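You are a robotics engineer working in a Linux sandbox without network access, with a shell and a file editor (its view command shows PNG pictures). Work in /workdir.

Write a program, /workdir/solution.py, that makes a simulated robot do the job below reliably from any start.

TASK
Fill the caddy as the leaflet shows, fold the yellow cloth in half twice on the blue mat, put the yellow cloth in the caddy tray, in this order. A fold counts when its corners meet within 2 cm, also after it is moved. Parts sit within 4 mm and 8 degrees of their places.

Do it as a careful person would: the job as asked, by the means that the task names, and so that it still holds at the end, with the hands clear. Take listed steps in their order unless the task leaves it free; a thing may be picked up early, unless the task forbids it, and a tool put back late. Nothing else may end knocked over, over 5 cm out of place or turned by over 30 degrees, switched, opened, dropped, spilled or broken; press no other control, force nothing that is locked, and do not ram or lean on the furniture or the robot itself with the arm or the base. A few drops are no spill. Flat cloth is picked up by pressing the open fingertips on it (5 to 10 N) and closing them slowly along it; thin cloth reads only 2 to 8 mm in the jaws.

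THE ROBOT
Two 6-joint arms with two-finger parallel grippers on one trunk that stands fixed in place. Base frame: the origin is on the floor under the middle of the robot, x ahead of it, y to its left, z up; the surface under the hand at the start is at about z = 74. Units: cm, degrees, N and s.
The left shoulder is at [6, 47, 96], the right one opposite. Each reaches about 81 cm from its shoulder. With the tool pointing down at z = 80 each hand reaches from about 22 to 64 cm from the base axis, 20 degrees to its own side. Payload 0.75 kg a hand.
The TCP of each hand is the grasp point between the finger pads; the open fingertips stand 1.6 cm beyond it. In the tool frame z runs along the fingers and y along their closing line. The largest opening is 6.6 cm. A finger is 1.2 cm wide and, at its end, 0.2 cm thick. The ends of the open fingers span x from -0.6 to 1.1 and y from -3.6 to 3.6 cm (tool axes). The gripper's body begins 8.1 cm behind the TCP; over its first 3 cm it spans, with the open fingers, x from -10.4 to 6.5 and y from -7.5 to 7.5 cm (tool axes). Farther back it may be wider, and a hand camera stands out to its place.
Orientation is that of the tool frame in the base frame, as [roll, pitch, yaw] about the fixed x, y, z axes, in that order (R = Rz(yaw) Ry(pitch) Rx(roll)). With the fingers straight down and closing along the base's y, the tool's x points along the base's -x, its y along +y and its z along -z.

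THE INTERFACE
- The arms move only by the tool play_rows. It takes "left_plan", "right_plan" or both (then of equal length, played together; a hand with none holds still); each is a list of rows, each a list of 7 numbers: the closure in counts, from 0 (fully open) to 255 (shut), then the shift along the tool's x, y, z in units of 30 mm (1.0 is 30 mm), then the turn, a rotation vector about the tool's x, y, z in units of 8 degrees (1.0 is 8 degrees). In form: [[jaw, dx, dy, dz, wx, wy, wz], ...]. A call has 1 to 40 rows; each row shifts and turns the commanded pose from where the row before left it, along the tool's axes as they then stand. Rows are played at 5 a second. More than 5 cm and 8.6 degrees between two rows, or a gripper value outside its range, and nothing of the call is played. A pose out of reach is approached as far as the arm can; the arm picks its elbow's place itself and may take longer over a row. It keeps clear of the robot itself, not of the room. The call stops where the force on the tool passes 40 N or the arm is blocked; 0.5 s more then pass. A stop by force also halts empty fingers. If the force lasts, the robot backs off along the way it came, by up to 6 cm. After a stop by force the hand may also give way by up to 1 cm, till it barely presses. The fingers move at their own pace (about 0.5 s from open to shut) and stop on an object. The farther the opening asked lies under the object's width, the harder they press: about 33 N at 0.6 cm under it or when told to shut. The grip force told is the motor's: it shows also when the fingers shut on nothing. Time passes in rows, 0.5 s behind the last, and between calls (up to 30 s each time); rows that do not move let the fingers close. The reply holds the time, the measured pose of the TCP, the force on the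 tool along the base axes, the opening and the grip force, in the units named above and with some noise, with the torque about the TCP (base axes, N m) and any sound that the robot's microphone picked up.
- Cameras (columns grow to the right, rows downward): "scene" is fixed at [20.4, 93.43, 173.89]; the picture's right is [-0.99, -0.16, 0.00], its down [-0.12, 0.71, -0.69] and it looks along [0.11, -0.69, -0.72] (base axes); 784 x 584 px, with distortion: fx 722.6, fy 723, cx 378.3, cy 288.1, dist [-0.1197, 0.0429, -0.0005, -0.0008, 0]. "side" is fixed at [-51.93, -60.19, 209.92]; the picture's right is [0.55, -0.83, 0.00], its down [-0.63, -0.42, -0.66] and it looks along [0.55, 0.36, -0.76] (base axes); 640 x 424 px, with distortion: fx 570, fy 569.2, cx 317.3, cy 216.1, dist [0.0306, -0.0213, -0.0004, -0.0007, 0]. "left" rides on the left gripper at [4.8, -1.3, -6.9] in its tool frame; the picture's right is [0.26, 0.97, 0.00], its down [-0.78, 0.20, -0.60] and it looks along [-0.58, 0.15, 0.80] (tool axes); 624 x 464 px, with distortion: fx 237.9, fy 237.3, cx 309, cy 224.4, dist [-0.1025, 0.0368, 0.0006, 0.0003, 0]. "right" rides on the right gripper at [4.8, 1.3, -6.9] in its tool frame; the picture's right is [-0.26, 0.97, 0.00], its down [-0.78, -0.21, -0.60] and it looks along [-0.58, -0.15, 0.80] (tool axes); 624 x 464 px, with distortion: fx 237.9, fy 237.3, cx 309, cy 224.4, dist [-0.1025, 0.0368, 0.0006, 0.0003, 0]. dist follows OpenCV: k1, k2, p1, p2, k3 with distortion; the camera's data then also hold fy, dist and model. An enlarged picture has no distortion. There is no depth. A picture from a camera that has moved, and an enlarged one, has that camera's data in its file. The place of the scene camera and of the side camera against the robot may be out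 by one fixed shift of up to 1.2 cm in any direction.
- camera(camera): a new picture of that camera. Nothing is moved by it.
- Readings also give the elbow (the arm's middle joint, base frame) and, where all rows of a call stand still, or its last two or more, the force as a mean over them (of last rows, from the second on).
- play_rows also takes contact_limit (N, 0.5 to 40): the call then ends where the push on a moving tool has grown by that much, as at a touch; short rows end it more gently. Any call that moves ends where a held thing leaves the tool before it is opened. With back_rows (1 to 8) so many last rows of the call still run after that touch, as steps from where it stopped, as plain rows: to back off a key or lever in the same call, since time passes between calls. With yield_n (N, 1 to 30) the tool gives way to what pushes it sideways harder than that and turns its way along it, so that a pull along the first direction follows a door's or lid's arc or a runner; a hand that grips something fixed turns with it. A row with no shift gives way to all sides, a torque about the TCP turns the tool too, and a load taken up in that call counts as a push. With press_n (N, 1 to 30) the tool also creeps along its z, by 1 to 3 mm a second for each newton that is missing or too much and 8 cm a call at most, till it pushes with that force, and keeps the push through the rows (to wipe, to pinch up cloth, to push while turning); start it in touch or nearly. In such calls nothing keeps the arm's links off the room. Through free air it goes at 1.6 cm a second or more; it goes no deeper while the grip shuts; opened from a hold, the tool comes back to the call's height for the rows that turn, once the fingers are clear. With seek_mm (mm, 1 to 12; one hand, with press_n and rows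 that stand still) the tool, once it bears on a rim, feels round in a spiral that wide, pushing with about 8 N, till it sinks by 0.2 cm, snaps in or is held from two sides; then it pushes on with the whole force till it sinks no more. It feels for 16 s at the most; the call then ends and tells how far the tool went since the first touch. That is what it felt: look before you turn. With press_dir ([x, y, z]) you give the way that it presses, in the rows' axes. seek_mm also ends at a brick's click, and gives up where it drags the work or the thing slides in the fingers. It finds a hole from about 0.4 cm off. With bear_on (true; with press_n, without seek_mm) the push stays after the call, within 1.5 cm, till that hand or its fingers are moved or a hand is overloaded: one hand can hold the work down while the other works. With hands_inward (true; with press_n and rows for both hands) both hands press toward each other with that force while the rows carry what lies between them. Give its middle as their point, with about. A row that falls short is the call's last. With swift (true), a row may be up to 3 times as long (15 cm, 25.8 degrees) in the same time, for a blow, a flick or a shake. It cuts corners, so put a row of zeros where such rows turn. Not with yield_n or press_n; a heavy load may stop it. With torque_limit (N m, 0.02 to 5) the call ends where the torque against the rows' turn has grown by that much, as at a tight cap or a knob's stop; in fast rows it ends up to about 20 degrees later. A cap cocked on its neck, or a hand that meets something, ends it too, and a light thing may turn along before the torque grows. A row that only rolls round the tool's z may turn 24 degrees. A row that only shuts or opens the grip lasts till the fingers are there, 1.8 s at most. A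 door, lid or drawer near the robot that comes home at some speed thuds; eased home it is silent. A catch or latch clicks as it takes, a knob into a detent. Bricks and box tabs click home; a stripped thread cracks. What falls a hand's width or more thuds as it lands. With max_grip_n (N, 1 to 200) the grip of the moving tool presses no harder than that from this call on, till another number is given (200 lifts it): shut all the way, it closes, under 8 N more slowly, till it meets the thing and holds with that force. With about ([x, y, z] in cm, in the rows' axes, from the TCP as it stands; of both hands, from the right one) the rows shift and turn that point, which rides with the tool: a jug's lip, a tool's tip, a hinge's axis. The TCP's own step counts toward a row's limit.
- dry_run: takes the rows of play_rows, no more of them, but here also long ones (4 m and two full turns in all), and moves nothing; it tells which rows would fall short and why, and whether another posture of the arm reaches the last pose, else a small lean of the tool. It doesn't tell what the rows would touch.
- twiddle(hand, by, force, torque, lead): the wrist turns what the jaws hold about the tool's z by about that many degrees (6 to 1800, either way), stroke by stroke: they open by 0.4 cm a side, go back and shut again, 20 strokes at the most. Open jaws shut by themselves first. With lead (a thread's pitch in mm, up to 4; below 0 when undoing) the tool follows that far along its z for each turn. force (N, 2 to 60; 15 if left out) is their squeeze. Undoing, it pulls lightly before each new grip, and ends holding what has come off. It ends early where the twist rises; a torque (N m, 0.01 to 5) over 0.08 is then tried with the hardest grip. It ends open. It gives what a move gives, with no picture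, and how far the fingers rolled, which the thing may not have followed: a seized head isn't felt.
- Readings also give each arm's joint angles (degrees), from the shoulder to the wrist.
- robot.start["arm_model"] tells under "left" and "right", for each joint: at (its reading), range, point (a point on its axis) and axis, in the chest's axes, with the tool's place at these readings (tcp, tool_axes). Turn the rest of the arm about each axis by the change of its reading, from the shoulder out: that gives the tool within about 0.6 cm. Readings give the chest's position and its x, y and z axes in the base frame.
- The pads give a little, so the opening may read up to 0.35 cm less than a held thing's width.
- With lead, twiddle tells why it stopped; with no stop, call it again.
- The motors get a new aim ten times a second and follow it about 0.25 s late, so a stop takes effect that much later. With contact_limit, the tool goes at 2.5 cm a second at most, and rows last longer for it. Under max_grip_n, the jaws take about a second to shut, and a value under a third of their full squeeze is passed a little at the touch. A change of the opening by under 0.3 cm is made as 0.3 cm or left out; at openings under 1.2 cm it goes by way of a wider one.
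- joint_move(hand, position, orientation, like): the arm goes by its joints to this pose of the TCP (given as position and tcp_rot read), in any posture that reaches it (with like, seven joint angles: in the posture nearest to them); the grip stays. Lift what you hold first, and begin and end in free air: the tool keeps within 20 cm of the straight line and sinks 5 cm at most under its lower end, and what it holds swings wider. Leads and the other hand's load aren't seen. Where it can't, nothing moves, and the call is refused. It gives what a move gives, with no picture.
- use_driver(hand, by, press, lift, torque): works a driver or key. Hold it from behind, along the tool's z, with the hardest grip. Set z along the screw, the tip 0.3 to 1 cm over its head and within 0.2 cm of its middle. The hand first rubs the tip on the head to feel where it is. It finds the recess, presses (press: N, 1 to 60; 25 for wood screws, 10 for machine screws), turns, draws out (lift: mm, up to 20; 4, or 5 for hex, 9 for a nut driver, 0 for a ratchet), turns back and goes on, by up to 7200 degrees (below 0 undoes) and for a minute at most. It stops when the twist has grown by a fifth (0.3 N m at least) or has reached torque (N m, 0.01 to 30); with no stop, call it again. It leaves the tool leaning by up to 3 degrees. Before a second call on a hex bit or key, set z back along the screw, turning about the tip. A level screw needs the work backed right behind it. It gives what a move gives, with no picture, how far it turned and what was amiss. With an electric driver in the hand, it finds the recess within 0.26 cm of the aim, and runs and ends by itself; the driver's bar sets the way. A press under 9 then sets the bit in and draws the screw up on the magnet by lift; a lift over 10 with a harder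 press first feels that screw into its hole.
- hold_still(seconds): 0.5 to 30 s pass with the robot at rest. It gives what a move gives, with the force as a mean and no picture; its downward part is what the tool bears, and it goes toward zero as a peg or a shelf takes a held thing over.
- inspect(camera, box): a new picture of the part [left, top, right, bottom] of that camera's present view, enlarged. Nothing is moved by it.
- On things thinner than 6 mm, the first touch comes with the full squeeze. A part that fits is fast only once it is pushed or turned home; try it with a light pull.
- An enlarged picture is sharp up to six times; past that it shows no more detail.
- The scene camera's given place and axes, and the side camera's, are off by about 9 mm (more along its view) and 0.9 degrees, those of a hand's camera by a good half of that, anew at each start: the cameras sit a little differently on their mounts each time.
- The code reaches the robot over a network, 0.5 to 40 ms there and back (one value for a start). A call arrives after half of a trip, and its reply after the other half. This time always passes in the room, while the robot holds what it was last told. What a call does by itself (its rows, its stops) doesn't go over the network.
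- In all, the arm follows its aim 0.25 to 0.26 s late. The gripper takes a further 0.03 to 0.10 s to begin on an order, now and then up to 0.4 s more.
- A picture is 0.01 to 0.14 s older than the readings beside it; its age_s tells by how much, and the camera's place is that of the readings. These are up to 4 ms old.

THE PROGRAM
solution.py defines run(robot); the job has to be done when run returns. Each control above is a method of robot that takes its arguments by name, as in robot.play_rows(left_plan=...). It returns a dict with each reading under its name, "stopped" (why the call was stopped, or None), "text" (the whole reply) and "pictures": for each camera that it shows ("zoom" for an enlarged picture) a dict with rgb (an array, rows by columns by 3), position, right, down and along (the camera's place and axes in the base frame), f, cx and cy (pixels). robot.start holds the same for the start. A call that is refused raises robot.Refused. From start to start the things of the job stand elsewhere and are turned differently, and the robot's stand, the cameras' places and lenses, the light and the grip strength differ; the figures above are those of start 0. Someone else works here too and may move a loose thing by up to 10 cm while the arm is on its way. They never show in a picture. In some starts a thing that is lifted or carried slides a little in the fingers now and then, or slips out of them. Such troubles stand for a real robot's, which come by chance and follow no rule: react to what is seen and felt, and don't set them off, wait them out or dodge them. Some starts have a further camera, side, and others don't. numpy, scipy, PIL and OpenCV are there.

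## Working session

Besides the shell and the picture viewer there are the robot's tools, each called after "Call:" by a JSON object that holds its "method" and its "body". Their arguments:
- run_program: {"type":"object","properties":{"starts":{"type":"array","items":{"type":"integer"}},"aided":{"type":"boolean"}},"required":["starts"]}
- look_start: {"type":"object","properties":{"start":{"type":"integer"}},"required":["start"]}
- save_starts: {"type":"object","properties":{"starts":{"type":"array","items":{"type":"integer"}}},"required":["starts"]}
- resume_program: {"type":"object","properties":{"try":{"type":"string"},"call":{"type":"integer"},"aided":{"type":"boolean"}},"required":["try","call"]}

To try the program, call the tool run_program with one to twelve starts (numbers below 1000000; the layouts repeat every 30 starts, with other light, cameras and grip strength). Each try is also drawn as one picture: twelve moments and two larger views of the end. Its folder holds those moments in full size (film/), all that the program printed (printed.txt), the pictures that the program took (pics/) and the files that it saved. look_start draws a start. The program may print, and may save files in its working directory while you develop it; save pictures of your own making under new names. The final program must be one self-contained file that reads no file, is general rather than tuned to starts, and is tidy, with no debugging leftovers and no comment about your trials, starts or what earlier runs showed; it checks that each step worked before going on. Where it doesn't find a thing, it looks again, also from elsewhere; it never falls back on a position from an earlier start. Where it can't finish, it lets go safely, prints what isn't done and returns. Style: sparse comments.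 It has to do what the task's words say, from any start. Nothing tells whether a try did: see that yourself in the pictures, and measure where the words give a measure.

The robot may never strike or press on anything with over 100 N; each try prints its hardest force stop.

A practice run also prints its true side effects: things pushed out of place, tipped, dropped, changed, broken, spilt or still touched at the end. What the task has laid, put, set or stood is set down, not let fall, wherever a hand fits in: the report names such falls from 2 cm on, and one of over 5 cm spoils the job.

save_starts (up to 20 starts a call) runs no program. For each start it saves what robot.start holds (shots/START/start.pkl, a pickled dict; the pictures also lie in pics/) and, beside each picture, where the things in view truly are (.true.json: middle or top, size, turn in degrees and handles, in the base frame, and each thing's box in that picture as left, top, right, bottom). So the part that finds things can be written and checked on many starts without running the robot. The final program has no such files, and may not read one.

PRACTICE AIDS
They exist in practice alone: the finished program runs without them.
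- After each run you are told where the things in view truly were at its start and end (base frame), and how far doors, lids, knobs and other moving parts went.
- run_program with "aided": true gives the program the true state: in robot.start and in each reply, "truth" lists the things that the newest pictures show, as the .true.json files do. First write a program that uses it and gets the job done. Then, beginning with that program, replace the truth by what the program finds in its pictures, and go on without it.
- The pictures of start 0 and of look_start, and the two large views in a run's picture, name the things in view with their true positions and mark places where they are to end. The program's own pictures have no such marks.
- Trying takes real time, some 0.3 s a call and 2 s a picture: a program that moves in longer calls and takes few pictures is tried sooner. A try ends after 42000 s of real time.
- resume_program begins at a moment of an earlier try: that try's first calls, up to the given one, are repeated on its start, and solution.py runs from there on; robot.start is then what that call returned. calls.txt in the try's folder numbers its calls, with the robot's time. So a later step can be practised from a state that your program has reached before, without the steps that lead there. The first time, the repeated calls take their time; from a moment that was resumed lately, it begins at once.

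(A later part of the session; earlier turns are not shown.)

```bash
cd /workdir && cat src/p1_core.py
```

```text
"""Fill the caddy, fold the yellow cloth twice on the mat and lay it in the caddy's tray.

Lengths are in cm and angles in degrees. A tool pose is [x, y, z, lean_x, lean_y, spin]:
the fingers point down, are spun about the vertical and then lean toward (lean_x, lean_y).
"""
from collections import namedtuple
from contextlib import suppress
from itertools import product

import cv2
import numpy as np
from scipy import ndimage
from scipy.spatial import KDTree
from scipy.spatial.transform import Rotation

TABLE = 74.0
MAT_TOP = TABLE + 0.15
MAT_SIZE = np.array([40.0, 37.0])
MAT_COLOUR = np.float32([74, 104, 135])
CADDY_SIZE = np.array([24.0, 26.8])
WALL_TOP = TABLE + 2.2
RIM = TABLE + 3.0
FLOOR = TABLE + 0.4
TRAY_SIZE = np.array([23.0, 19.8])
WELL_ROW, TRAY_ROW = 10.4, -3.0
STAND_FRONT, STAND_TOP = 17.5, 83.0

# In the leaflet's order. Each is a round body with a cap; well is its place along the caddy's row.
Item = namedtuple("Item", "name colour label width shoulder cap cap_width height well")
ITEMS = (
    Item("air duster", "red", "red", 4.4, 9.6, "red", 1.4, 11.8, -8.6),
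    Item("putty pot", "green", "green", 3.8, 5.6, "green", 3.8, 5.6, -3.2),
    Item("screen spray", "teal", "teal", 3.2, 7.8, "white", 1.7, 10.6, 1.6),
    Item("swab tube", "white", "dark", 2.7, 8.1, "white", 2.7, 8.1, 5.9),
    Item("keyboard brush", "orange", "orange", 2.2, 5.4, "dark", 1.8, 7.7, 9.7),
)


class Trouble(Exception):
    """A step did not work."""


# ---------------------------------------------------------------- geometry

def first(pair):
    return pair[0]


def norm(v):
    return np.linalg.norm(v, axis=-1)


def unit(v):
    return np.asarray(v) / np.maximum(norm(v), 1e-9)[..., None]


def heading(angle):
    return np.stack([np.cos(np.radians(angle)), np.sin(np.radians(angle))], -1)


def bearing(v):
    return np.degrees(np.arctan2(v[..., 1], v[..., 0]))


def left_of(v):
    return np.stack([-v[..., 1], v[..., 0]], -1)


def wrap(angle, period=360):
    return (angle + period / 2) % period - period / 2


def at_height(xy, z):
    xy = np.asarray(xy, float)[..., :2]
    return np.concatenate([xy, np.broadcast_to(np.asarray(z)[..., None], xy[..., :1].shape)], -1)


def placed(place, points):
    """Points of a thing that stands at place = [x, y, yaw], in the base frame."""
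    points = np.array(points, float)
    ex = heading(place[2])
    points[..., :2] = place[:2] + points[..., :1] * ex + points[..., 1:2] * left_of(ex)
    return points


def rot(vector):
    return Rotation.from_rotvec(np.radians(vector)).as_matrix()


def frame(position, axes):
    out = np.zeros(np.shape(axes)[:-2] + (4, 4))
    out[..., :3, :3], out[..., :3, 3], out[..., 3, 3] = axes, position, 1
    return out


def pose(xy, z, spin, lean=(0, 0)):
    return np.array([xy[0], xy[1], z, lean[0], lean[1], spin], float)


def shifted(tool, xy=(0, 0), z=0):
    return tool + [xy[0], xy[1], z, 0, 0, 0]


def raised(tool, z):
    return shifted(tool, z=max(z - tool[2], 0))


def pose_frame(tool):
    return frame(tool[:3], rot([tool[4], -tool[3], 0]) @ rot([0, 0, tool[5]]) @ np.diag([-1, 1, -1]))


def frame_pose(matrix):
    along = matrix[:3, 2]
    lean = unit(along[:2]) * np.degrees(np.arctan2(norm(along[:2]), -along[2]))
    spin = bearing(-rot([-lean[1], lean[0], 0]) @ matrix[:3, 0])
    return np.r_[matrix[:3, 3], lean, spin]


def robust_fit(misfit, start, mean, spread, noise, rounds=6):
    """Gauss-Newton with a Gaussian prior and Cauchy weights. Gives the fit and its covariance."""
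    x = np.array(start, float)
    prior = 1 / np.asarray(spread, float) ** 2
    for _ in range(rounds):
        r = misfit(x)
        slope = np.stack([(misfit(x + 1e-3 * e) - r) / 1e-3 for e in np.eye(len(x))], 1)
        step = np.zeros(len(x))
        for _ in range(4):
            left = r + slope @ step
            scale = 2 * max(noise, np.median(np.abs(left)))
            weight = 1 / (1 + (left / scale) ** 2) / noise ** 2
            normal = slope.T @ (weight[:, None] * slope) + np.diag(prior)
            step = -np.linalg.solve(normal, slope.T @ (weight * r) + prior * (x - mean))
        x += step
        if np.abs(slope @ step).max() < 0.1 * noise:
            break
    return x, np.linalg.inv(normal)


# ---------------------------------------------------------------- arms

class Arm:
    """One arm. Its poses are true ones: the readings corrected by the fitted errors."""

    UPPER, CRANK, FORE, HAND = 30.585, 11.227, 30.0, 19.98
    OPEN = 6.6
    FRICTION = np.array([0.15, 1.0, 0.4, 0.2, 0.25, 0.15])
    LIMITS = np.array([[-172, -100, 4, -172, -102, -172], [172, 69.8, 175, 172, 124, 172]])
    # joint zeros, shift and tilt of the base, shift and turn of the camera
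    ERROR_SPREAD = np.array([1, 1, 1, 3, 3, 3, .5, .5, .15, .3, .3, .6, .6, .6, .4, .4, .4])

    def __init__(self, robot, name):
        self.robot, self.name = robot, name
        self.side = 1 if name == "left" else -1
        self.shoulder = np.array([6.0, 47.0 * self.side, 96.0])
        self.error = np.zeros(len(self.ERROR_SPREAD))
        self.balance = np.ones(3, np.float32)
        self.lead = np.zeros(6)
        self.note(robot.start)
        self.opening = self.OPEN if self.grip < 5 else 0.0

    def note(self, reply):
        def read(key):
            return np.array(reply[f"{self.name}_{key}"], float)
        self.joints = np.delete(read("joint angles"), 2)
        self.joints[[0, 3, 5]] *= -self.side
        self.reading = frame(read("position"),
                             Rotation.from_euler("xyz", read("tcp_rot"), degrees=True).as_matrix())
        self.gap, self.grip, self.force = read("finger_gap"), read("grasp_force"), read("force")

    def chain(self, joints):
        waist, upper, elbow, twist, pitch, roll = np.moveaxis(np.radians(joints), -1, 0)
        bent, fore = upper + np.radians(self.CRANK), upper + elbow
        out = self.UPPER * np.sin(bent) + self.FORE * np.sin(fore)
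        up = self.UPPER * np.cos(bent) + self.FORE * np.cos(fore)
        axes = (Rotation.from_euler("ZY", np.stack([waist, fore], -1))
                * Rotation.from_euler("ZYZ", np.stack([twist, pitch, roll], -1))).as_matrix()
        wrist = self.shoulder + np.stack([out * np.cos(waist), out * np.sin(waist), up], -1)
        return frame(wrist + self.HAND * axes[..., 2], axes)

    def base(self, error):
        tilt = rot([error[9], error[10], 0])
        return frame(self.shoulder + error[6:9] - tilt @ self.shoulder, tilt)

    def corrected(self, joints, reading, error):
        return (self.base(error) @ self.chain(joints + error[:6])
                @ np.linalg.inv(self.chain(joints)) @ reading)

    def camera(self, joints, reading, error):
        return self.corrected(joints, reading, error) @ frame(error[11:14], rot(error[14:]))

    @property
    def tool(self):
        return self.corrected(self.joints, self.reading, self.error)

    @property
    def pose(self):
        return self.unwound(frame_pose(self.tool))

    def outward(self, point):
        return unit(np.asarray(point)[..., :2] - self.shoulder[:2])

    def unwound(self, tool):
        ahead = bearing(self.outward(tool))
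        return np.r_[tool[:5], ahead + wrap(tool[5] - ahead)]

    def stretch(self, tool):
        """How far the wrist is from the shoulder in this pose."""
        target = np.linalg.inv(self.base(self.error)) @ pose_frame(tool)
        return norm(target[:3, 3] - self.HAND * target[:3, 2] - self.shoulder)

    def joints_for(self, tool):
        target = np.linalg.inv(self.base(self.error)) @ pose_frame(tool)
        wrist = target[:3, 3] - self.HAND * target[:3, 2] - self.shoulder
        a, b, c = self.UPPER, self.FORE, min(norm(wrist), self.UPPER + self.FORE - 0.02)
        waist = bearing(wrist)
        upper = np.degrees(np.arctan2(norm(wrist[:2]), wrist[2])
                           - np.arccos((a * a + c * c - b * b) / (2 * a * c))) - self.CRANK
        elbow = np.degrees(np.arccos((c * c - a * a - b * b) / (2 * a * b))) + self.CRANK
        hand = rot([0, -upper - elbow, 0]) @ rot([0, 0, -waist]) @ target[:3, :3]
        twist = bearing(hand[:, 2])
        hand = rot([0, 0, -twist]) @ hand
        pitch, roll = np.degrees(np.arctan2([hand[0, 2], hand[1, 0]], [hand[2, 2], hand[1, 1]]))
        return np.array([waist, upper, elbow, twist, pitch, roll]) - self.error[:6]

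    def reaches(self, tool, stretch=59.0):
        joints = self.joints_for(tool)
        return (22 < self.stretch(tool) < stretch and joints[1] < 68.5 and 12 < joints[4] < 120
                and abs(joints[3]) < 140 and abs(joints[5]) < 165)

    def turning(self, start, end, count):
        """Poses on which each joint turns evenly, so that the wrist never passes through straight."""
        joints = np.linspace(self.joints_for(start), self.joints_for(end), count + 1)[1:] + self.error[:6]
        return [raised(frame_pose(matrix), min(start[2], end[2])) for matrix in self.base(self.error) @ self.chain(joints)]

    def leg(self, start, end, count):
        line = list(np.linspace(start, end, count + 1)[1:])
        return line if min(self.joints_for(tool)[4] for tool in line) > 10 else self.turning(start, end, count)

    def aims(self, path):
        """Joint aims for a path, each running ahead by what the joint's friction holds back."""
        joints = np.unwrap([self.joints_for(tool) for tool in [self.pose, *path]], period=360, axis=0)
        aims = [joints[0] + self.lead]
        for before, after in zip(joints, joints[1:]):
            self.lead = np.clip(self.lead + 3 * (after - before), -self.FRICTION, self.FRICTION)
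            aims.append(after + self.lead)
        return np.clip(aims, *self.LIMITS)

    def row(self, step=(0, 0, 0, 0, 0, 0)):
        return [float(np.clip(255 * (1 - self.opening / self.OPEN), 0, 255)), *map(float, step)]

    def play(self, rows, **options):
        reply = self.robot.play_rows(**{f"{self.name}_plan": rows}, **options)
        self.note(reply)
        return reply

    def move(self, *stops, step=4.0, **options):
        poses, path = [self.pose, *map(self.unwound, stops)], []
        for start, end in zip(poses, poses[1:]):
            path += self.leg(start, end, row_count(end - start, step))
        return follow({self: path}, **options)

    def swing(self, tool, wait=1):
        count = int(np.abs(self.joints_for(tool) - self.joints_for(self.pose)).max() / 8) + 1
        return follow({self: self.turning(self.pose, tool, count)}, wait=wait)

    def untangle(self):
        """Go back to the first posture if the wrist has flipped over."""
        if self.joints[4] < 0 or abs(self.joints[3]) > 150:
            self.play([self.row([*self.tool[2, :3], 0, 0, 0])] * 4)
            home = [list(self.robot.start[f"{self.name}_{key}"]) for key in ("position", "tcp_rot", "joint angles")]
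            self.note(self.robot.joint_move(hand=self.name, position=home[0], orientation=home[1], like=home[2]))

    def settle(self, tool, within=0.12, tries=8, point=(0, 0, 0), height=None):
        """Correct until the given point of the tool is where this pose would have it."""
        for _ in range(tries):
            off = ((self.tool - pose_frame(tool)) @ [*point, 1])[:3]
            if norm(off[:2]) < within and abs(off[2]) < (height or 2 * within):
                return True
            self.move(tool, wait=1)
        return False

    def press(self, rows, force, **options):
        down = [float(part) for part in -self.tool[2, :3]]
        return self.play(rows, press_n=force, press_dir=down, **options)

    def jaws(self, opening, rows=1, wait=2, **options):
        plan = []
        for self.opening in np.linspace(self.opening, opening, rows + 1)[1:]:
            plan.append(self.row())
        return self.play(plan + [self.row()] * wait, **options)


def row_count(ways, step):
    return np.maximum(norm(ways[..., :3]) / step, norm(ways[..., 3:]) / 7).astype(int) + 1


def steps_between(frames):
    local = np.linalg.inv(frames[:-1]) @ frames[1:]
    turns = Rotation.from_matrix(local[:, :3, :3]).as_rotvec(degrees=True)
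    return np.c_[local[:, :3, 3] / 3, turns / 8]


def follow(paths, wait=0, **options):
    """Move one or both arms along paths of equal length. Gives why it stopped, or None."""
    aims = {arm: arm.aims(path) for arm, path in paths.items()}
    steps = np.array([steps_between(arm.chain(aim)) for arm, aim in aims.items()])
    turns = np.abs(np.diff(list(aims.values()), axis=1)).max(-1)
    parts = np.max([norm(steps[..., :3]) / 1.6, norm(steps[..., 3:]), turns / 25], (0, 1)).astype(int) + 1
    plans = {}
    for arm, aim in aims.items():
        fine = [aim[:1]] + [np.linspace(a, b, n + 1)[1:] for a, b, n in zip(aim, aim[1:], parts)]
        rows = [arm.row(step) for step in steps_between(arm.chain(np.concatenate(fine)))]
        plans[f"{arm.name}_plan"] = rows + [arm.row()] * wait
    for row in range(0, parts.sum() + wait, 40):
        reply = arm.robot.play_rows(**{k: rows[row:row + 40] for k, rows in plans.items()}, **options)
        for arm in paths:
            arm.note(reply)
        if reply["stopped"]:
            return reply["stopped"]
    return None
```

```bash
cd /workdir && cat dev/cy.py dev/y1.py dev/mk.sh dev/rs.py; ls dev; ls /tmp/src_ctx14; grep -n "def smooth" -A45 /tmp/src_ctx14/p7_fold.py; grep -n "def stretch" -A32 /tmp/src_ctx14/p7_fold.py
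```

```text
import traceback
SHOTS = {'hung', 'hung1', 'hung2', 'combed', 'fail', 'short'}
LIMIT = 4200
CHOICES = dict(apex=[2], ridge=[-135], scoop=[1.0], flat=[.9], deep=[2.2], angle=[45], end=[26], even=[2.5], blunt=[4], square=[4], slide=[3])
def cycles(F):
    rng = np.random.default_rng(); LOG['state']['bench'] = F.bench; t0 = time.time(); quick = 0
    while time.time() - t0 < LIMIT and quick < 4:
        CYCLE[0] += 1; t1 = NOW[0]
        P.update({k: v[rng.integers(len(v))] for k, v in CHOICES.items()})
        try:
            F.fold_and_store()
        except Trouble as e: mark('fail', None, why=str(e))
        except Exception: mark('fail', None, why=traceback.format_exc()[-400:])
        try:
            if any(m['tag'] == 'stored' for m in LOG['marks'][-2:]): F.take_back()
            F.put_down()
        except Exception as e: mark('fail', None, why='putdown ' + repr(e))
        for a in (F.left, F.right): a.untangle()
        quick = quick + 1 if NOW[0] - t1 < 40 else 0; dump()
def go(F, L, R): cycles(F)
import traceback
def run(robot):
    robot = Spy(robot); L, R = Arm(robot, 'left'), Arm(robot, 'right'); ROBOT[:] = robot, L, R
    rng = np.random.default_rng(); out = []
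    try:
        s = survey_table(robot, L, R); table = Table(s)
        LOG['state'] = dict(L=L.error, R=R.error, mat=s.mat, caddy=s.caddy, bal=(L.balance, R.balance))
        try: Filling(table).fill()
        except Exception as e:
            print(traceback.format_exc()[-300:])
            for a in (L, R): a.jaws(6.6); a.move(raised(a.pose, 95))
        LOG['state']['caddy_end'] = table.caddy; note_('FILLED')
        cycles(Folding(table))
    except Exception: print(traceback.format_exc()[-600:])
    finally: dump(); print('t', NOW[0], round(time.time() - T0))
#!/bin/sh
# dev/mk.sh experiment.py : solution.py = sources (without the final run) + hook + experiment
cd /workdir; cat $(ls src/p*.py | grep -v p9_) dev/hook.py "$@" > solution.py; python3 -m py_compile solution.py
import traceback
def setup(robot):
    robot, L, R, mat, caddy = restore(robot); ROBOT[:] = robot, L, R
    T = Table.__new__(Table); T.left, T.right, T.mat, T.caddy, T.places = L, R, mat, caddy, {}
    T.places = {i: T.well(i) for i in ITEMS}
    for a in (L, R): a.opening = 0.0 if a.gap < 1 else float(a.gap)
    return Folding(T), L, R
def run(robot):
    try: go(*setup(robot))
    except Trouble as e: print(e)
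    except Exception: print(traceback.format_exc()[-500:])
    finally: dump(); print('t', NOW[0], round(time.time() - T0))
bench.py
bk.py
c1.py
c1x.py
c2x.py
cc.py
ci.py
cl.py
cov.py
cr.py
cs.py
cs2.py
cu.py
cy.py
e1.py
e2.py
e3.py
ed.py
ex.py
f2.py
f2x.py
fake.py
fe.py
fell.py
fl.py
fric.py
g2.py
gr.py
hook.py
ic.py
ie.py
it.py
jumps.py
kin.py
kin2.py
lf.py
lf0.py
lib0.py
lint.py
meas1.py
mk.sh
mont.py
ms.py
off.py
p4_old.txt
p5_old.txt
p6_layfold.txt
p7_layfold.txt
p7_old.txt
pics.py
plans.py
rc.py
res.py
rs.py
s1.py
st.py
st37.py
st55.py
state.py
sx.py
t1.py
t10.py
t11.py
t12.py
t13.py
t14.py
t2.py
t3.py
t4.py
t5.py
t6.py
t7.py
t8.py
t9.py
te.py
tg.py
tp.py
trk.py
truth.py
tt.py
tv.py
vw.py
x1.py
x2.py
x3.py
x4.py
x5.py
x6.py
x7.py
y1.py
y2.py
zm.py
zs.py
p1_core.py
p2_view.py
p3_survey.py
p4_items.py
p4b_table.py
p5_caddy.py
p6_cloth.py
p7_fold.py
306:    def smooth(self, tip, way):
307-        """One fingertip holds the cloth while the other strokes its corner out and presses it."""
308-        options = []
309-        for arm in (self.left, self.right):
310-            with suppress(Trouble):
311-                cost, tool = self.pinches(arm, tip - 2 * way, bearing(way) + np.array([90, -90]))[0]
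312-                options.append((cost + 3 * (arm is self.right), arm, tool))
313-        if options:
314-            _, arm, tool = min(options, key=first)
315-            side = np.sign(pose_frame(tool)[:2, 1] @ way)
316-            way = side * unit(pose_frame(tool)[:2, 1])
317-            tools = {arm: shifted(tool, -2.6 * way)}
318-            self.approach(tools)
319-            touch(tools, 1.3, 4)
320-            press({arm: rocking(arm, slope(arm) - 3 * side) + stroke(arm, 2.6 * way, arm.OPEN, 6)
321-                   + rocking(arm, 4.5 * side)}, 4)
322-            arm.move(shifted(arm.pose, z=4))
323-            self.stand_by()
324-
325-    def turn_over(self, outline):
326-        """Scoop up the near corners and spread the cloth anew. What was tucked under then lies on top."""
327-        aims = {}
328-        for arm, tip, turn in ((self.right, outline.tips[0], 45), (self.left, outline.tips[3], -45)):
329-            aims[arm] = tip + P['scoop'] * heading(outline.yaw + turn), [outline.yaw + 3 * turn, outline.yaw - turn][:1]
330-        tools = self.pinch_pair(aims)
331-        self.approach(tools)
332-        for arm, tool in tools.items():
333-            tip = Patch([look(arm)], tool).farthest(heading(outline.yaw + 135 * arm.side), aims[arm][0], 5)
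334-            moved = tip - outline.tips[0 if arm is self.right else 3]
335-            mark('hover', None, moved=moved)  # dev
336-            pinch({arm: shifted(tool, moved * (arm is self.left))}, (5, 6.6))
337-        self.spread()
338-
339-    def pass_crease(self, outline, ends, way):
340-        """The left hand pinches the middle line's right end and passes it on. Gives its pose for the other end."""
341-        left, right, across = self.left, self.right, heading(way)
342-        spot = ends[0] + P['inside'] * across
343-        options = ((shift, tilted(at_height(spot - (2.6 + shift) * across, MAT_TOP + 3.7), way, tilt))
344-                   for shift in range(12) for tilt in range(40, 61, 5))
345-        shift, grip = next(((s, t) for s, t in options if right.reaches(t, 59)), (None, None))
346-        if grip is None:
347-            raise Trouble("the right hand does not reach the cloth")
348-        tools = {left: self.reaching(left, [spot], [way - 180])}
349-        self.approach(tools)
350-        pinch(tools, [P['open1']])
351-        offer = tilted(at_height(spot - shift * across, MAT_TOP + 5), way - 180, 35)
291:    def stretch(self, outline):
292-        """Press on two opposite corners and draw them apart, to their places on the bench."""
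293-        starts, ends = outline.corners[[0, 2]], placed(self.bench, [[-P['over']] * 2, [CLOTH + P['over']] * 2])
294-        depths = (norm(outline.tips[[0, 2]] - starts) + 4.5) * [1, -1]
295-        starts, ends = (pair + np.outer(depths, unit(pair[1] - pair[0])) for pair in (starts, ends))
296-        arms = self.right, self.left
297-        tools = self.both_reaching(*[(way, bearing(arm.outward(way[1])) + sorted(range(-50, 51, 10), key=abs))
298-                                     for arm, *way in zip(arms, starts, ends)])
299-        self.approach(tools)
300-        touch(tools, 1.3, 3)
301-        count = int(norm(ends - starts).max() / 0.8) + 1
302-        press({arm: stroke(arm, way, 1.3, count) for arm, way in zip(arms, ends - starts)}, 3)
303-        mark('pulled', None, ways=ends - starts, force=np.array([arm.force for arm in arms]))  # dev
304-        follow({arm: [shifted(arm.pose, z=z) for z in (2, 5)] for arm in arms})
305-
306-    def smooth(self, tip, way):
307-        """One fingertip holds the cloth while the other strokes its corner out and presses it."""
308-        options = []
309-        for arm in (self.left, self.right):
310-            with suppress(Trouble):
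311-                cost, tool = self.pinches(arm, tip - 2 * way, bearing(way) + np.array([90, -90]))[0]
312-                options.append((cost + 3 * (arm is self.right), arm, tool))
313-        if options:
314-            _, arm, tool = min(options, key=first)
315-            side = np.sign(pose_frame(tool)[:2, 1] @ way)
316-            way = side * unit(pose_frame(tool)[:2, 1])
317-            tools = {arm: shifted(tool, -2.6 * way)}
318-            self.approach(tools)
319-            touch(tools, 1.3, 4)
320-            press({arm: rocking(arm, slope(arm) - 3 * side) + stroke(arm, 2.6 * way, arm.OPEN, 6)
321-                   + rocking(arm, 4.5 * side)}, 4)
322-            arm.move(shifted(arm.pose, z=4))
323-            self.stand_by()
```

```bash
cd /workdir && cat dev/hook.py dev/st55.py dev/cc.py dev/tt.py dev/tg.py dev/ms.py; cat src/p2_view.py src/p4b_table.py
```

```text
import pickle, time
np.set_printoptions(precision=2, suppress=True, linewidth=200)
LOG = dict(views=[], ev=[]); T0 = time.time(); TRUTH = {}; LAST = {}; NCALL = [0]; NOW = [0]
def note_(*a):
    with open('log.txt', 'a') as f: print('[%d %.0f %.0f]' % (NCALL[0], NOW[0], time.time() - T0), *a, file=f)
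def dump(): pickle.dump(LOG, open('log.pkl', 'wb'))
class Spy:
    def __init__(s, robot):
        s.r = robot; s.start = robot.start; s.Refused = robot.Refused; s.take(robot.start)
        LOG['start'] = {k: v for k, v in robot.start.items() if k != 'pictures'}
    def take(s, r):
        LAST.update({a: b for a, b in r.items() if a.startswith(('left_', 'right_'))})
        NOW[0] = r.get('time', NOW[0]) or 0
        for t in r.get('truth') or []: TRUTH[t['name']] = dict(t, at=NCALL[0])
    def __getattr__(s, k):
        def f(**kw):
            r = getattr(s.r, k)(**kw); NCALL[0] += 1; s.take(r)
            if r.get('stopped'): note_('STOP', k, r['stopped'])
            if k == 'play_rows':
                x = [l for l in r['text'].split('\n') if not l.startswith(('left_', 'right_', 'time', 'chest'))]
                if any(w in ' '.join(x) for w in ('short', 'not ', 'reach', 'limit')): note_('TEXT', ' | '.join(x)[:400])
            for name, pic in (r.get('pictures') or {}).items():
                LOG['views'].append(dict(call=NCALL[0], cam=kw.get('camera'), pic={a: b for a, b in pic.items() if a != 'rgb'},
                    reply=dict(LAST, truth=r.get('truth'))))
            return r
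        return f
def shot(robot, tag, cam='scene'):
    robot.camera(camera=cam); t = TRUTH['yellow cloth']; LOG['views'][-1]['tag'] = tag
    note_('SHOT', tag, t['at'] == NCALL[0], t['own_corners'], t['lies_open'], t['top_z'], {k: v for k, v in t.items() if k not in ('name', 'centre', 'corners', 'top_z', 'own_corners', 'lies_open', 'box', 'at')})
ROBOT = []; LOG['marks'] = []; CYCLE = [0]; P = {}
def mark(tag, arm=None, **kw):
    if arm is not None: look(arm)
    t = TRUTH.get('yellow cloth') or {}
    if arm is not None and t and t['at'] != NCALL[0] or tag in SHOTS: ROBOT[0].camera(camera='scene'); t = TRUTH.get('yellow cloth') or {}
    LOG['views'][-1]['tag'] = '%d %s' % (CYCLE[0], tag)
    LOG['marks'].append(dict(kw, tag=tag, cycle=CYCLE[0], call=NCALL[0], t=NOW[0], view=len(LOG['views']) - 1, P=dict(P), arm=arm and arm.name,
        c=np.array(t.get('own_corners', np.zeros((4, 3)))), open=t.get('lies_open'), top=t.get('top_z'), fresh=t.get('at') == NCALL[0],
        **{a.name: dict(tool=a.tool, gap=float(a.gap), force=a.force) for a in ROBOT[1:]}))
    note_('MARK', tag, *['%.2f' % a.gap for a in ROBOT[1:]], kw)
SHOTS = set()
def where(item):
    t = TRUTH.get(item.name) or {}
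    return np.r_[t.get('centre', [0, 0, 0]), t.get('tilt', 0)]
STATE = {'L': np.array([-0.083, -0.1617, 0.4626, -1.0204, -1.7145, -0.3931, 0.0826, -0.0693, 0.0889, -0.1553, -0.0672, -0.2, 0.5085, 0.9793, 0.0966, 0.1856, 0.2633]), 'R': np.array([0.6908, 0.0364, 0.2527, -3.4082, -0.0204, -2.4372, -0.0975, 0.0818, -0.1285, -0.1942, -0.3681, -0.5609, 0.5305, 0.5796, -0.4199, 0.0251, 0.0638]), 'mat': np.array([50.6111, 23.0029, -98.4799]), 'caddy': np.array([50.3983, -12.3571, -98.5117]), 'bal': np.array([[0.9724, 1.0726, 1.1375], [1.1431, 1.0851, 1.0897]]), 'caddy_end': np.array([49.3513, -13.6475, -101.1661]), 'bench': np.array([30.8611, 7.2529, -9.0])}
def restore(robot):
    robot = Spy(robot); L, R = Arm(robot, 'left'), Arm(robot, 'right'); LOG['state'] = STATE
    L.error, R.error = STATE['L'], STATE['R']; L.balance, R.balance = np.float32(STATE['bal'])
    return robot, L, R, STATE['mat'], STATE.get('caddy_end', STATE['caddy'])
exec(open('/workdir/dev/off.py').read())
# one line per cycle
def spread(c): return norm(c[:,None]-c).max()
for run in sorted(glob.glob('/workdir/runs/'+sys.argv[1]+('' if '_' in sys.argv[1] else '*'))):
    cy=None
    for m in pickle.load(open(run+'/log.pkl','rb'))['marks']:
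        t,c=m['tag'],m['c']; s=''
        if t in('spread','turned'): s='%s%.0f/%.1f'%(t[0].upper(),100*m['open'],m['amiss'])
        if t=='passed': s='pass%.1f'%m['gap'][0]
        if t=='shut': s='shut%.1f'%m['gap']
        if t=='laid': s='b%.1f'%m['blunt']
        if t=='strip': d=np.sort(norm(c[:,None]-c),1)[:,1]; s='STRIP %.1f %.1f(%.1f)'%(d[c[:,1].argmin()],d[c[:,1].argmax()],np.abs(np.subtract(m['sizes'],14.75)).max())
        if t=='square': s='SQ %.1f(%.1f)'%(spread(c),np.abs(m['sides']-14.75).max())
        if t=='stored': s='STORED %.1f(%.1f %.0f)'%(spread(c),m['over'],m['area'])
        if t=='fail': s='<%s>'%m['why'][-28:].strip()
        if s:
            if cy!=m['cycle']: cy=m['cycle']; print('\n%s.%d'%(run.split('start')[-1],cy),end='')
            print('',s,end='')
import sys,re
exec(open('/workdir/dev/off.py').read())
# tt.py RUNGLOB tags cols half [cycles]: top views (merged from the last hand views) at marks
cols=int(sys.argv[3]); half=float(sys.argv[4]); w=min(1200//cols,400); ims=[]; tags=[]
for run in sorted(glob.glob('/workdir/runs/'+sys.argv[1]+('' if '_' in sys.argv[1] else '*'))):
    D=load(run.split('/')[-1]); M=D['marks']
    for k,m in enumerate(M):
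        name='%s.%d'%(run.split('start')[-1],m['cycle'])
        if re.fullmatch(sys.argv[2],m['tag']) and (len(sys.argv)<6 or str(m['cycle']) in sys.argv[5].split(',') or name in sys.argv[5].split(',')):
            ids=[i for i in range(max(m['view']-3,M[k-1]['view']+1 if k else 0),m['view']+1)] or [m['view']]
            t=[t for i in ids for t in D['views'][i]['reply'].get('truth') or [] if t['name']=='yellow cloth']
            c=t[-1]['centre'][:2] if t else m.get('middle',m['c'].mean(0)[:2])
            tops=[top(D,i,c,half,2*half/(w-1)*1.0001)[:w-1,:w-1] for i in ids]
            ims.append(cv2.resize(max(tops,key=lambda im:cv2.inRange(cv2.cvtColor(im,cv2.COLOR_BGR2HSV),(18,140,50),(32,255,255)).sum()),(w,w))); tags.append(name+' '+m['tag'])
mont(ims[:48],'/workdir/view/a.png',cols,1,tags); print(len(ims))
import sys
exec(open('/workdir/dev/off.py').read())
# tg.py RUNGLOB tags cols [cycles] [full]: crops round the cloth for tagged views
import re
def crop(im,w):
    h=cv2.cvtColor(cv2.GaussianBlur(im,(0,0),1.5),cv2.COLOR_BGR2HSV)
    m=cv2.morphologyEx(cv2.inRange(h,(20,165,50),(30,255,255)),cv2.MORPH_OPEN,disc(2)); n,lab,st,_=cv2.connectedComponentsWithStats(cv2.dilate(m,disc(8)))
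    x,y,bw,bh=st[1+st[1:,4].argmax(),:4] if n>1 and 'full' not in sys.argv else (0,0,im.shape[1],im.shape[0]); b=[x,y,x+bw,y+bh]; r=max(bw,bh,90)*(.5 if 'full' in sys.argv else .56); k=w/2/r
    return cv2.warpAffine(cv2.GaussianBlur(im,(0,0),max(.3,.4/k)),np.array([[k,0,w/2-k*(b[0]+b[2])/2],[0,k,w/2-k*(b[1]+b[3])/2]]),(w,w),flags=cv2.INTER_CUBIC)
cols=int(sys.argv[3]); w=min(1200//cols,400); ims=[]; tags=[]
for run in sorted(glob.glob('/workdir/runs/'+sys.argv[1]+('' if '_' in sys.argv[1] else '*'))):
    D=load(run.split('/')[-1])
    for m in D['marks']:
        if re.fullmatch(sys.argv[2],m['tag']) and (len(sys.argv)<5 or sys.argv[4] in ('all','full') or str(m['cycle']) in sys.argv[4].split(',') or '%s.%d'%(run.split('start')[-1],m['cycle']) in sys.argv[4].split(',')):
            ims.append(crop(marked(D,m["view"]),w)); tags.append('%s.%d %s'%(run.split('start')[-1],m['cycle'],m['tag']))
mont(ims[:48],'/workdir/view/a.png',cols,1,tags); print(len(ims))
import sys,re
exec(open('/workdir/dev/off.py').read())
np.set_printoptions(precision=1)
def tips(m,a): return (m[a]['tool']@[0,0,1.6,1])[:3]
def fmt(v): return re.sub(r'\s+',' ',str(np.round(v,1).tolist() if not isinstance(v,(str,type(None))) else v)).replace(', ',',')
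STD=('tag','cycle','call','t','view','P','arm','c','open','top','fresh','left','right')
if __name__=='__main__':
  for run in sorted(glob.glob('/workdir/runs/'+sys.argv[1]+('' if '_' in sys.argv[1] else '*'))):
    for m in pickle.load(open(run+'/log.pkl','rb'))['marks']:
        if re.fullmatch(sys.argv[2],m['tag']) and (len(sys.argv)<4 or str(m['cycle']) in sys.argv[3].split(',') or '%s.%d'%(run.split('start')[-1],m['cycle']) in sys.argv[3].split(',')):
            print('%s.%d'%(run.split('start')[-1],m['cycle']),m['tag'],'v%d'%m['view'],*[k+'='+fmt(v) for k,v in m.items() if k not in STD],'c',fmt(m['c']),'L',fmt(tips(m,'left')),'R',fmt(tips(m,'right')))

# ---------------------------------------------------------------- pictures

def sample(image, pixels):
    flat = np.asarray(pixels, np.float32).reshape(-1, 2)
    padded = np.resize(flat, (len(flat) // 1024 + 1, 1024, 2))
    values = cv2.remap(np.asarray(image, np.float32), padded, None, cv2.INTER_LINEAR)
    values = values.reshape((-1,) + image.shape[2:])[:len(flat)]
    return values.reshape(np.shape(pixels)[:-1] + image.shape[2:])


def disc(radius):
    y, x = np.mgrid[-int(radius):int(radius) + 1, -int(radius):int(radius) + 1]
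    return (np.hypot(x, y) <= radius).astype(np.uint8)


def grid(centre, half, cell):
    ticks = np.arange(-round(half / cell), round(half / cell) + 1) * cell
    return np.stack(np.meshgrid(centre[0] + ticks, centre[1] + ticks), -1)


class View:
    """A picture from a hand's camera."""

    def __init__(self, arm, picture):
        self.arm, self.joints = arm, arm.joints
        axes = Rotation.from_matrix(np.transpose([picture[k] for k in ("right", "down", "along")]))
        self.reading = frame(picture["position"], axes.as_matrix())
        self.focal = np.array([picture["f"], picture.get("fy", picture["f"])])
        self.centre = np.array([picture["cx"], picture["cy"]])
        self.dist = np.array(picture.get("dist", np.zeros(5)), float)
        self.raw = cv2.GaussianBlur(np.asarray(picture["rgb"], np.float32), (0, 0), 0.7)
        self.size = np.array(self.raw.shape[1::-1])
        self.masks = {}

    @property
    def rgb(self):
        return self.raw * self.arm.balance

    @property
    def frame(self):
        return self.arm.camera(self.joints, self.reading, self.arm.error)

    def project(self, points, camera=None):
        camera = self.frame if camera is None else camera
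        local = (points - camera[:3, 3]) @ camera[:3, :3]
        x, y = np.moveaxis(np.clip(local[..., :2] / np.maximum(local[..., 2:], 0.01), -4, 4), -1, 0)
        k1, k2, p1, p2 = self.dist[:4]
        r = x * x + y * y
        gain = 1 + k1 * r + k2 * r * r + 2 * (p1 * y + p2 * x)
        return np.stack([x * gain + p2 * r, y * gain + p1 * r], -1) * self.focal + self.centre

    def rays(self, pixels):
        """Undistorted directions in the camera's axes, with z = 1."""
        seen = (np.asarray(pixels, float) - self.centre) / self.focal
        rays = at_height(seen, 1.0)
        for _ in range(12):
            rays[..., :2] += 0.8 * (seen - (self.project(rays, np.eye(4)) - self.centre) / self.focal)
        return rays

    def on_level(self, pixels, z):
        camera = self.frame
        rays = self.rays(pixels) @ camera[:3, :3].T
        return (camera[:3, 3] + rays * (z - camera[2, 3]) / rays[..., 2:])[..., :2]

    def shows(self, pixels, margin=2):
        return ((pixels >= margin) & (pixels <= self.size - 1 - margin)).all(-1)

    def mask(self, colour):
        if self.masks.get(colour, (None,))[0] is not self.arm.balance:
            self.masks[colour] = self.arm.balance, self.classify(colour)
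        return self.masks[colour][1]

    def classify(self, colour):
        r, g, b = np.moveaxis(np.log(self.rgb + 8), -1, 0)
        red, blue, light = r - g, b - g, self.rgb.max(-1)
        grey = (np.abs(red - 0.08) < 0.25) & (np.abs(blue + 0.03) < 0.27)
        return {
            "blue": lambda: (blue - red > 0.4) & (red < -0.15) & (blue > 0.12),
            "wood": lambda: (red + 0.45 * blue > 0.08) & (red < 0.6) & (blue < -0.1),
            "straw": lambda: (red + 0.42 * blue < 0.06) & (np.abs(red - 0.25) < 0.25) & (blue < -0.24),
            "yellow": lambda: self.mask("straw") & ((light > 150) | (blue < -0.6)),
            "red": lambda: (red > 0.6) & (blue > -0.35),
            "green": lambda: (red < -0.12) & (blue < -0.3),
            "teal": lambda: (red < -0.35) & (np.abs(blue) < 0.25),
            "orange": lambda: (red > 0.42) & (blue < -0.48),
            "white": lambda: grey & (light > 150),
            "dark": lambda: grey & (light < 125),
        }[colour]()

    def tint(self, colour):
        return self.rgb @ np.float32({
            "red": (1, -0.5, -0.5), "green": (-0.6, 1.3, -0.7), "teal": (-1, 0.5, 0.5),
            "white": (0.2, 0.2, 0.2), "orange": (0.8, 0, -0.8)}[colour])


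def look(arm):
    return View(arm, arm.robot.camera(camera=arm.name)["pictures"][arm.name])


def magnify(view, point, radius):
    """An enlarged picture of what lies within the radius of the point."""
    half = radius * view.focal[0] / norm(point - view.frame[:3, 3])
    centre = np.clip(view.project(point), half, view.size - half)
    box = [int(edge) for edge in (*(centre - half), *(centre + half))]
    return View(view.arm, view.arm.robot.inspect(camera=view.arm.name, box=box)["pictures"]["zoom"])


def facing(point, distance, spin, lean=(0, 0)):
    """The pose from which the hand's camera sees the point clear of the fingers."""
    tool = pose(point, point[2], spin, lean)
    tool[:3] -= pose_frame(tool)[:3, :3] @ [4.8 - 0.2 * distance, 0, distance - 6.9]
    return tool



# ---------------------------------------------------------------- room for the hands

def block(*spans):
    ticks = [np.linspace(low, high, int((high - low) / 1.7) + 2) for low, high in spans]
    return np.stack(np.meshgrid(*ticks), -1).reshape(-1, 3)


HAND_BODY = np.concatenate([block((-1.9, 2.4), (-7.5, 7.5), (-9.8, -7)), block((3, 6.7), (-2.4, 2.4), (-9.3, -7)),
                            block((-3.6, 2.5), (-3, 3), (-22, -10)), block((-10.6, -4), (-2.4, 2.4), (-14, -9.7))])


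def hand_points(opening):
    fingers = [(x * min(0.6 + 0.42 * d, 2.8), side * (opening / 2 + y * np.clip(0.55 * d - 0.2, 0.2, 2.5)), 1.6 - d)
               for d in np.arange(0, 8.5, 0.9) for x in (-1, 0, 1) for y in (0, 1) for side in (-1, 1)]
    return np.concatenate([fingers, HAND_BODY])


def backed(tool, distance):
    return np.r_[tool[:3] - distance * pose_frame(tool)[:3, 2], tool[3:]]


def local(place, points):
    return placed(np.array([0, 0, -place[2]]), np.asarray(points)[..., :2] - place[:2])


def outside(place, size, points):
    """How far the points lie outside a rectangle; negative inside it."""
    return (np.abs(local(place, points)) - size / 2).max(-1)


class Table:
    """Where things stand, and how much room they leave a hand."""

    def __init__(self, survey):
        self.left, self.right = survey.arms
        self.mat, self.caddy, self.places = survey.mat, survey.caddy, {}
        for item in ITEMS:
            spots = self.ground(self.caddy, 42)
            sure, place = find_standing(survey.views, item, spots[spots[:, 2] == TABLE])
            if sure > 0.35:
                self.places[item] = place

    def well(self, item):
        return Place(placed(self.caddy, [item.well, WELL_ROW, FLOOR]), UP)

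    def move_caddy(self, caddy):
        seated = [item for item, place in self.places.items() if norm(place.foot - self.well(item).foot) < 0.1]
        self.caddy = caddy
        self.places.update({item: self.well(item) for item in seated})

    def ground(self, near, span):
        """Spots on the table and in the tray."""
        spots = grid(near, span, 0.4).reshape(-1, 2)
        within = outside(self.caddy, CADDY_SIZE, spots) < 0
        free = ~within | (local(self.caddy, spots)[:, 1] < WELL_ROW - 3)
        return at_height(spots, np.where(within, FLOOR, TABLE))[free & (spots[:, 0] > STAND_FRONT) | ~free.any()]

    def room(self, arm, tool, hand, item=None):
        """Least distance from these points of the hand, and from the forearm, to all but the item."""
        matrix = pose_frame(tool)
        wrist = backed(tool, arm.HAND)[:3]
        forearm = wrist - at_height(np.outer(range(0, 25, 3), arm.outward(wrist)), 4)
        points = np.concatenate([hand @ matrix[:3, :3].T + matrix[:3, 3], forearm])
        xy, z = points[:, :2], points[:, 2]
        back, off = local(self.caddy, xy)[:, 1], outside(self.caddy, CADDY_SIZE, xy)
        top = np.where(norm(points - tool[:3]) > 6, z - TABLE, np.inf)
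        stand = np.maximum(xy[:, 0] - STAND_FRONT - 1, z - STAND_TOP)
        leaflet = np.maximum(19 + 0.5 * (z - TABLE) - back, z - 101)
        walls = np.maximum(np.abs(off + 0.25) - 0.25, z - WALL_TOP)
        wells = np.max([off, WELL_ROW - 3 - back, z - RIM], 0) + 0.7
        items = []
        for other, (foot, axis) in self.places.items():
            aside, along = norm(np.cross(points - foot, axis)), (points - foot) @ axis
            items += [np.max([aside - width / 2, along - height, -along], 0) for width, height
                      in ((other.width, other.shoulder), (other.cap_width, other.height)) if other is not item]
        return np.min([top, stand, leaflet, walls, wells, *items])
```

```bash
cd /workdir && cp -r src /tmp/src_ctx16 && python3 dev/tt.py 090 spread 8 22
```

```text
79
```

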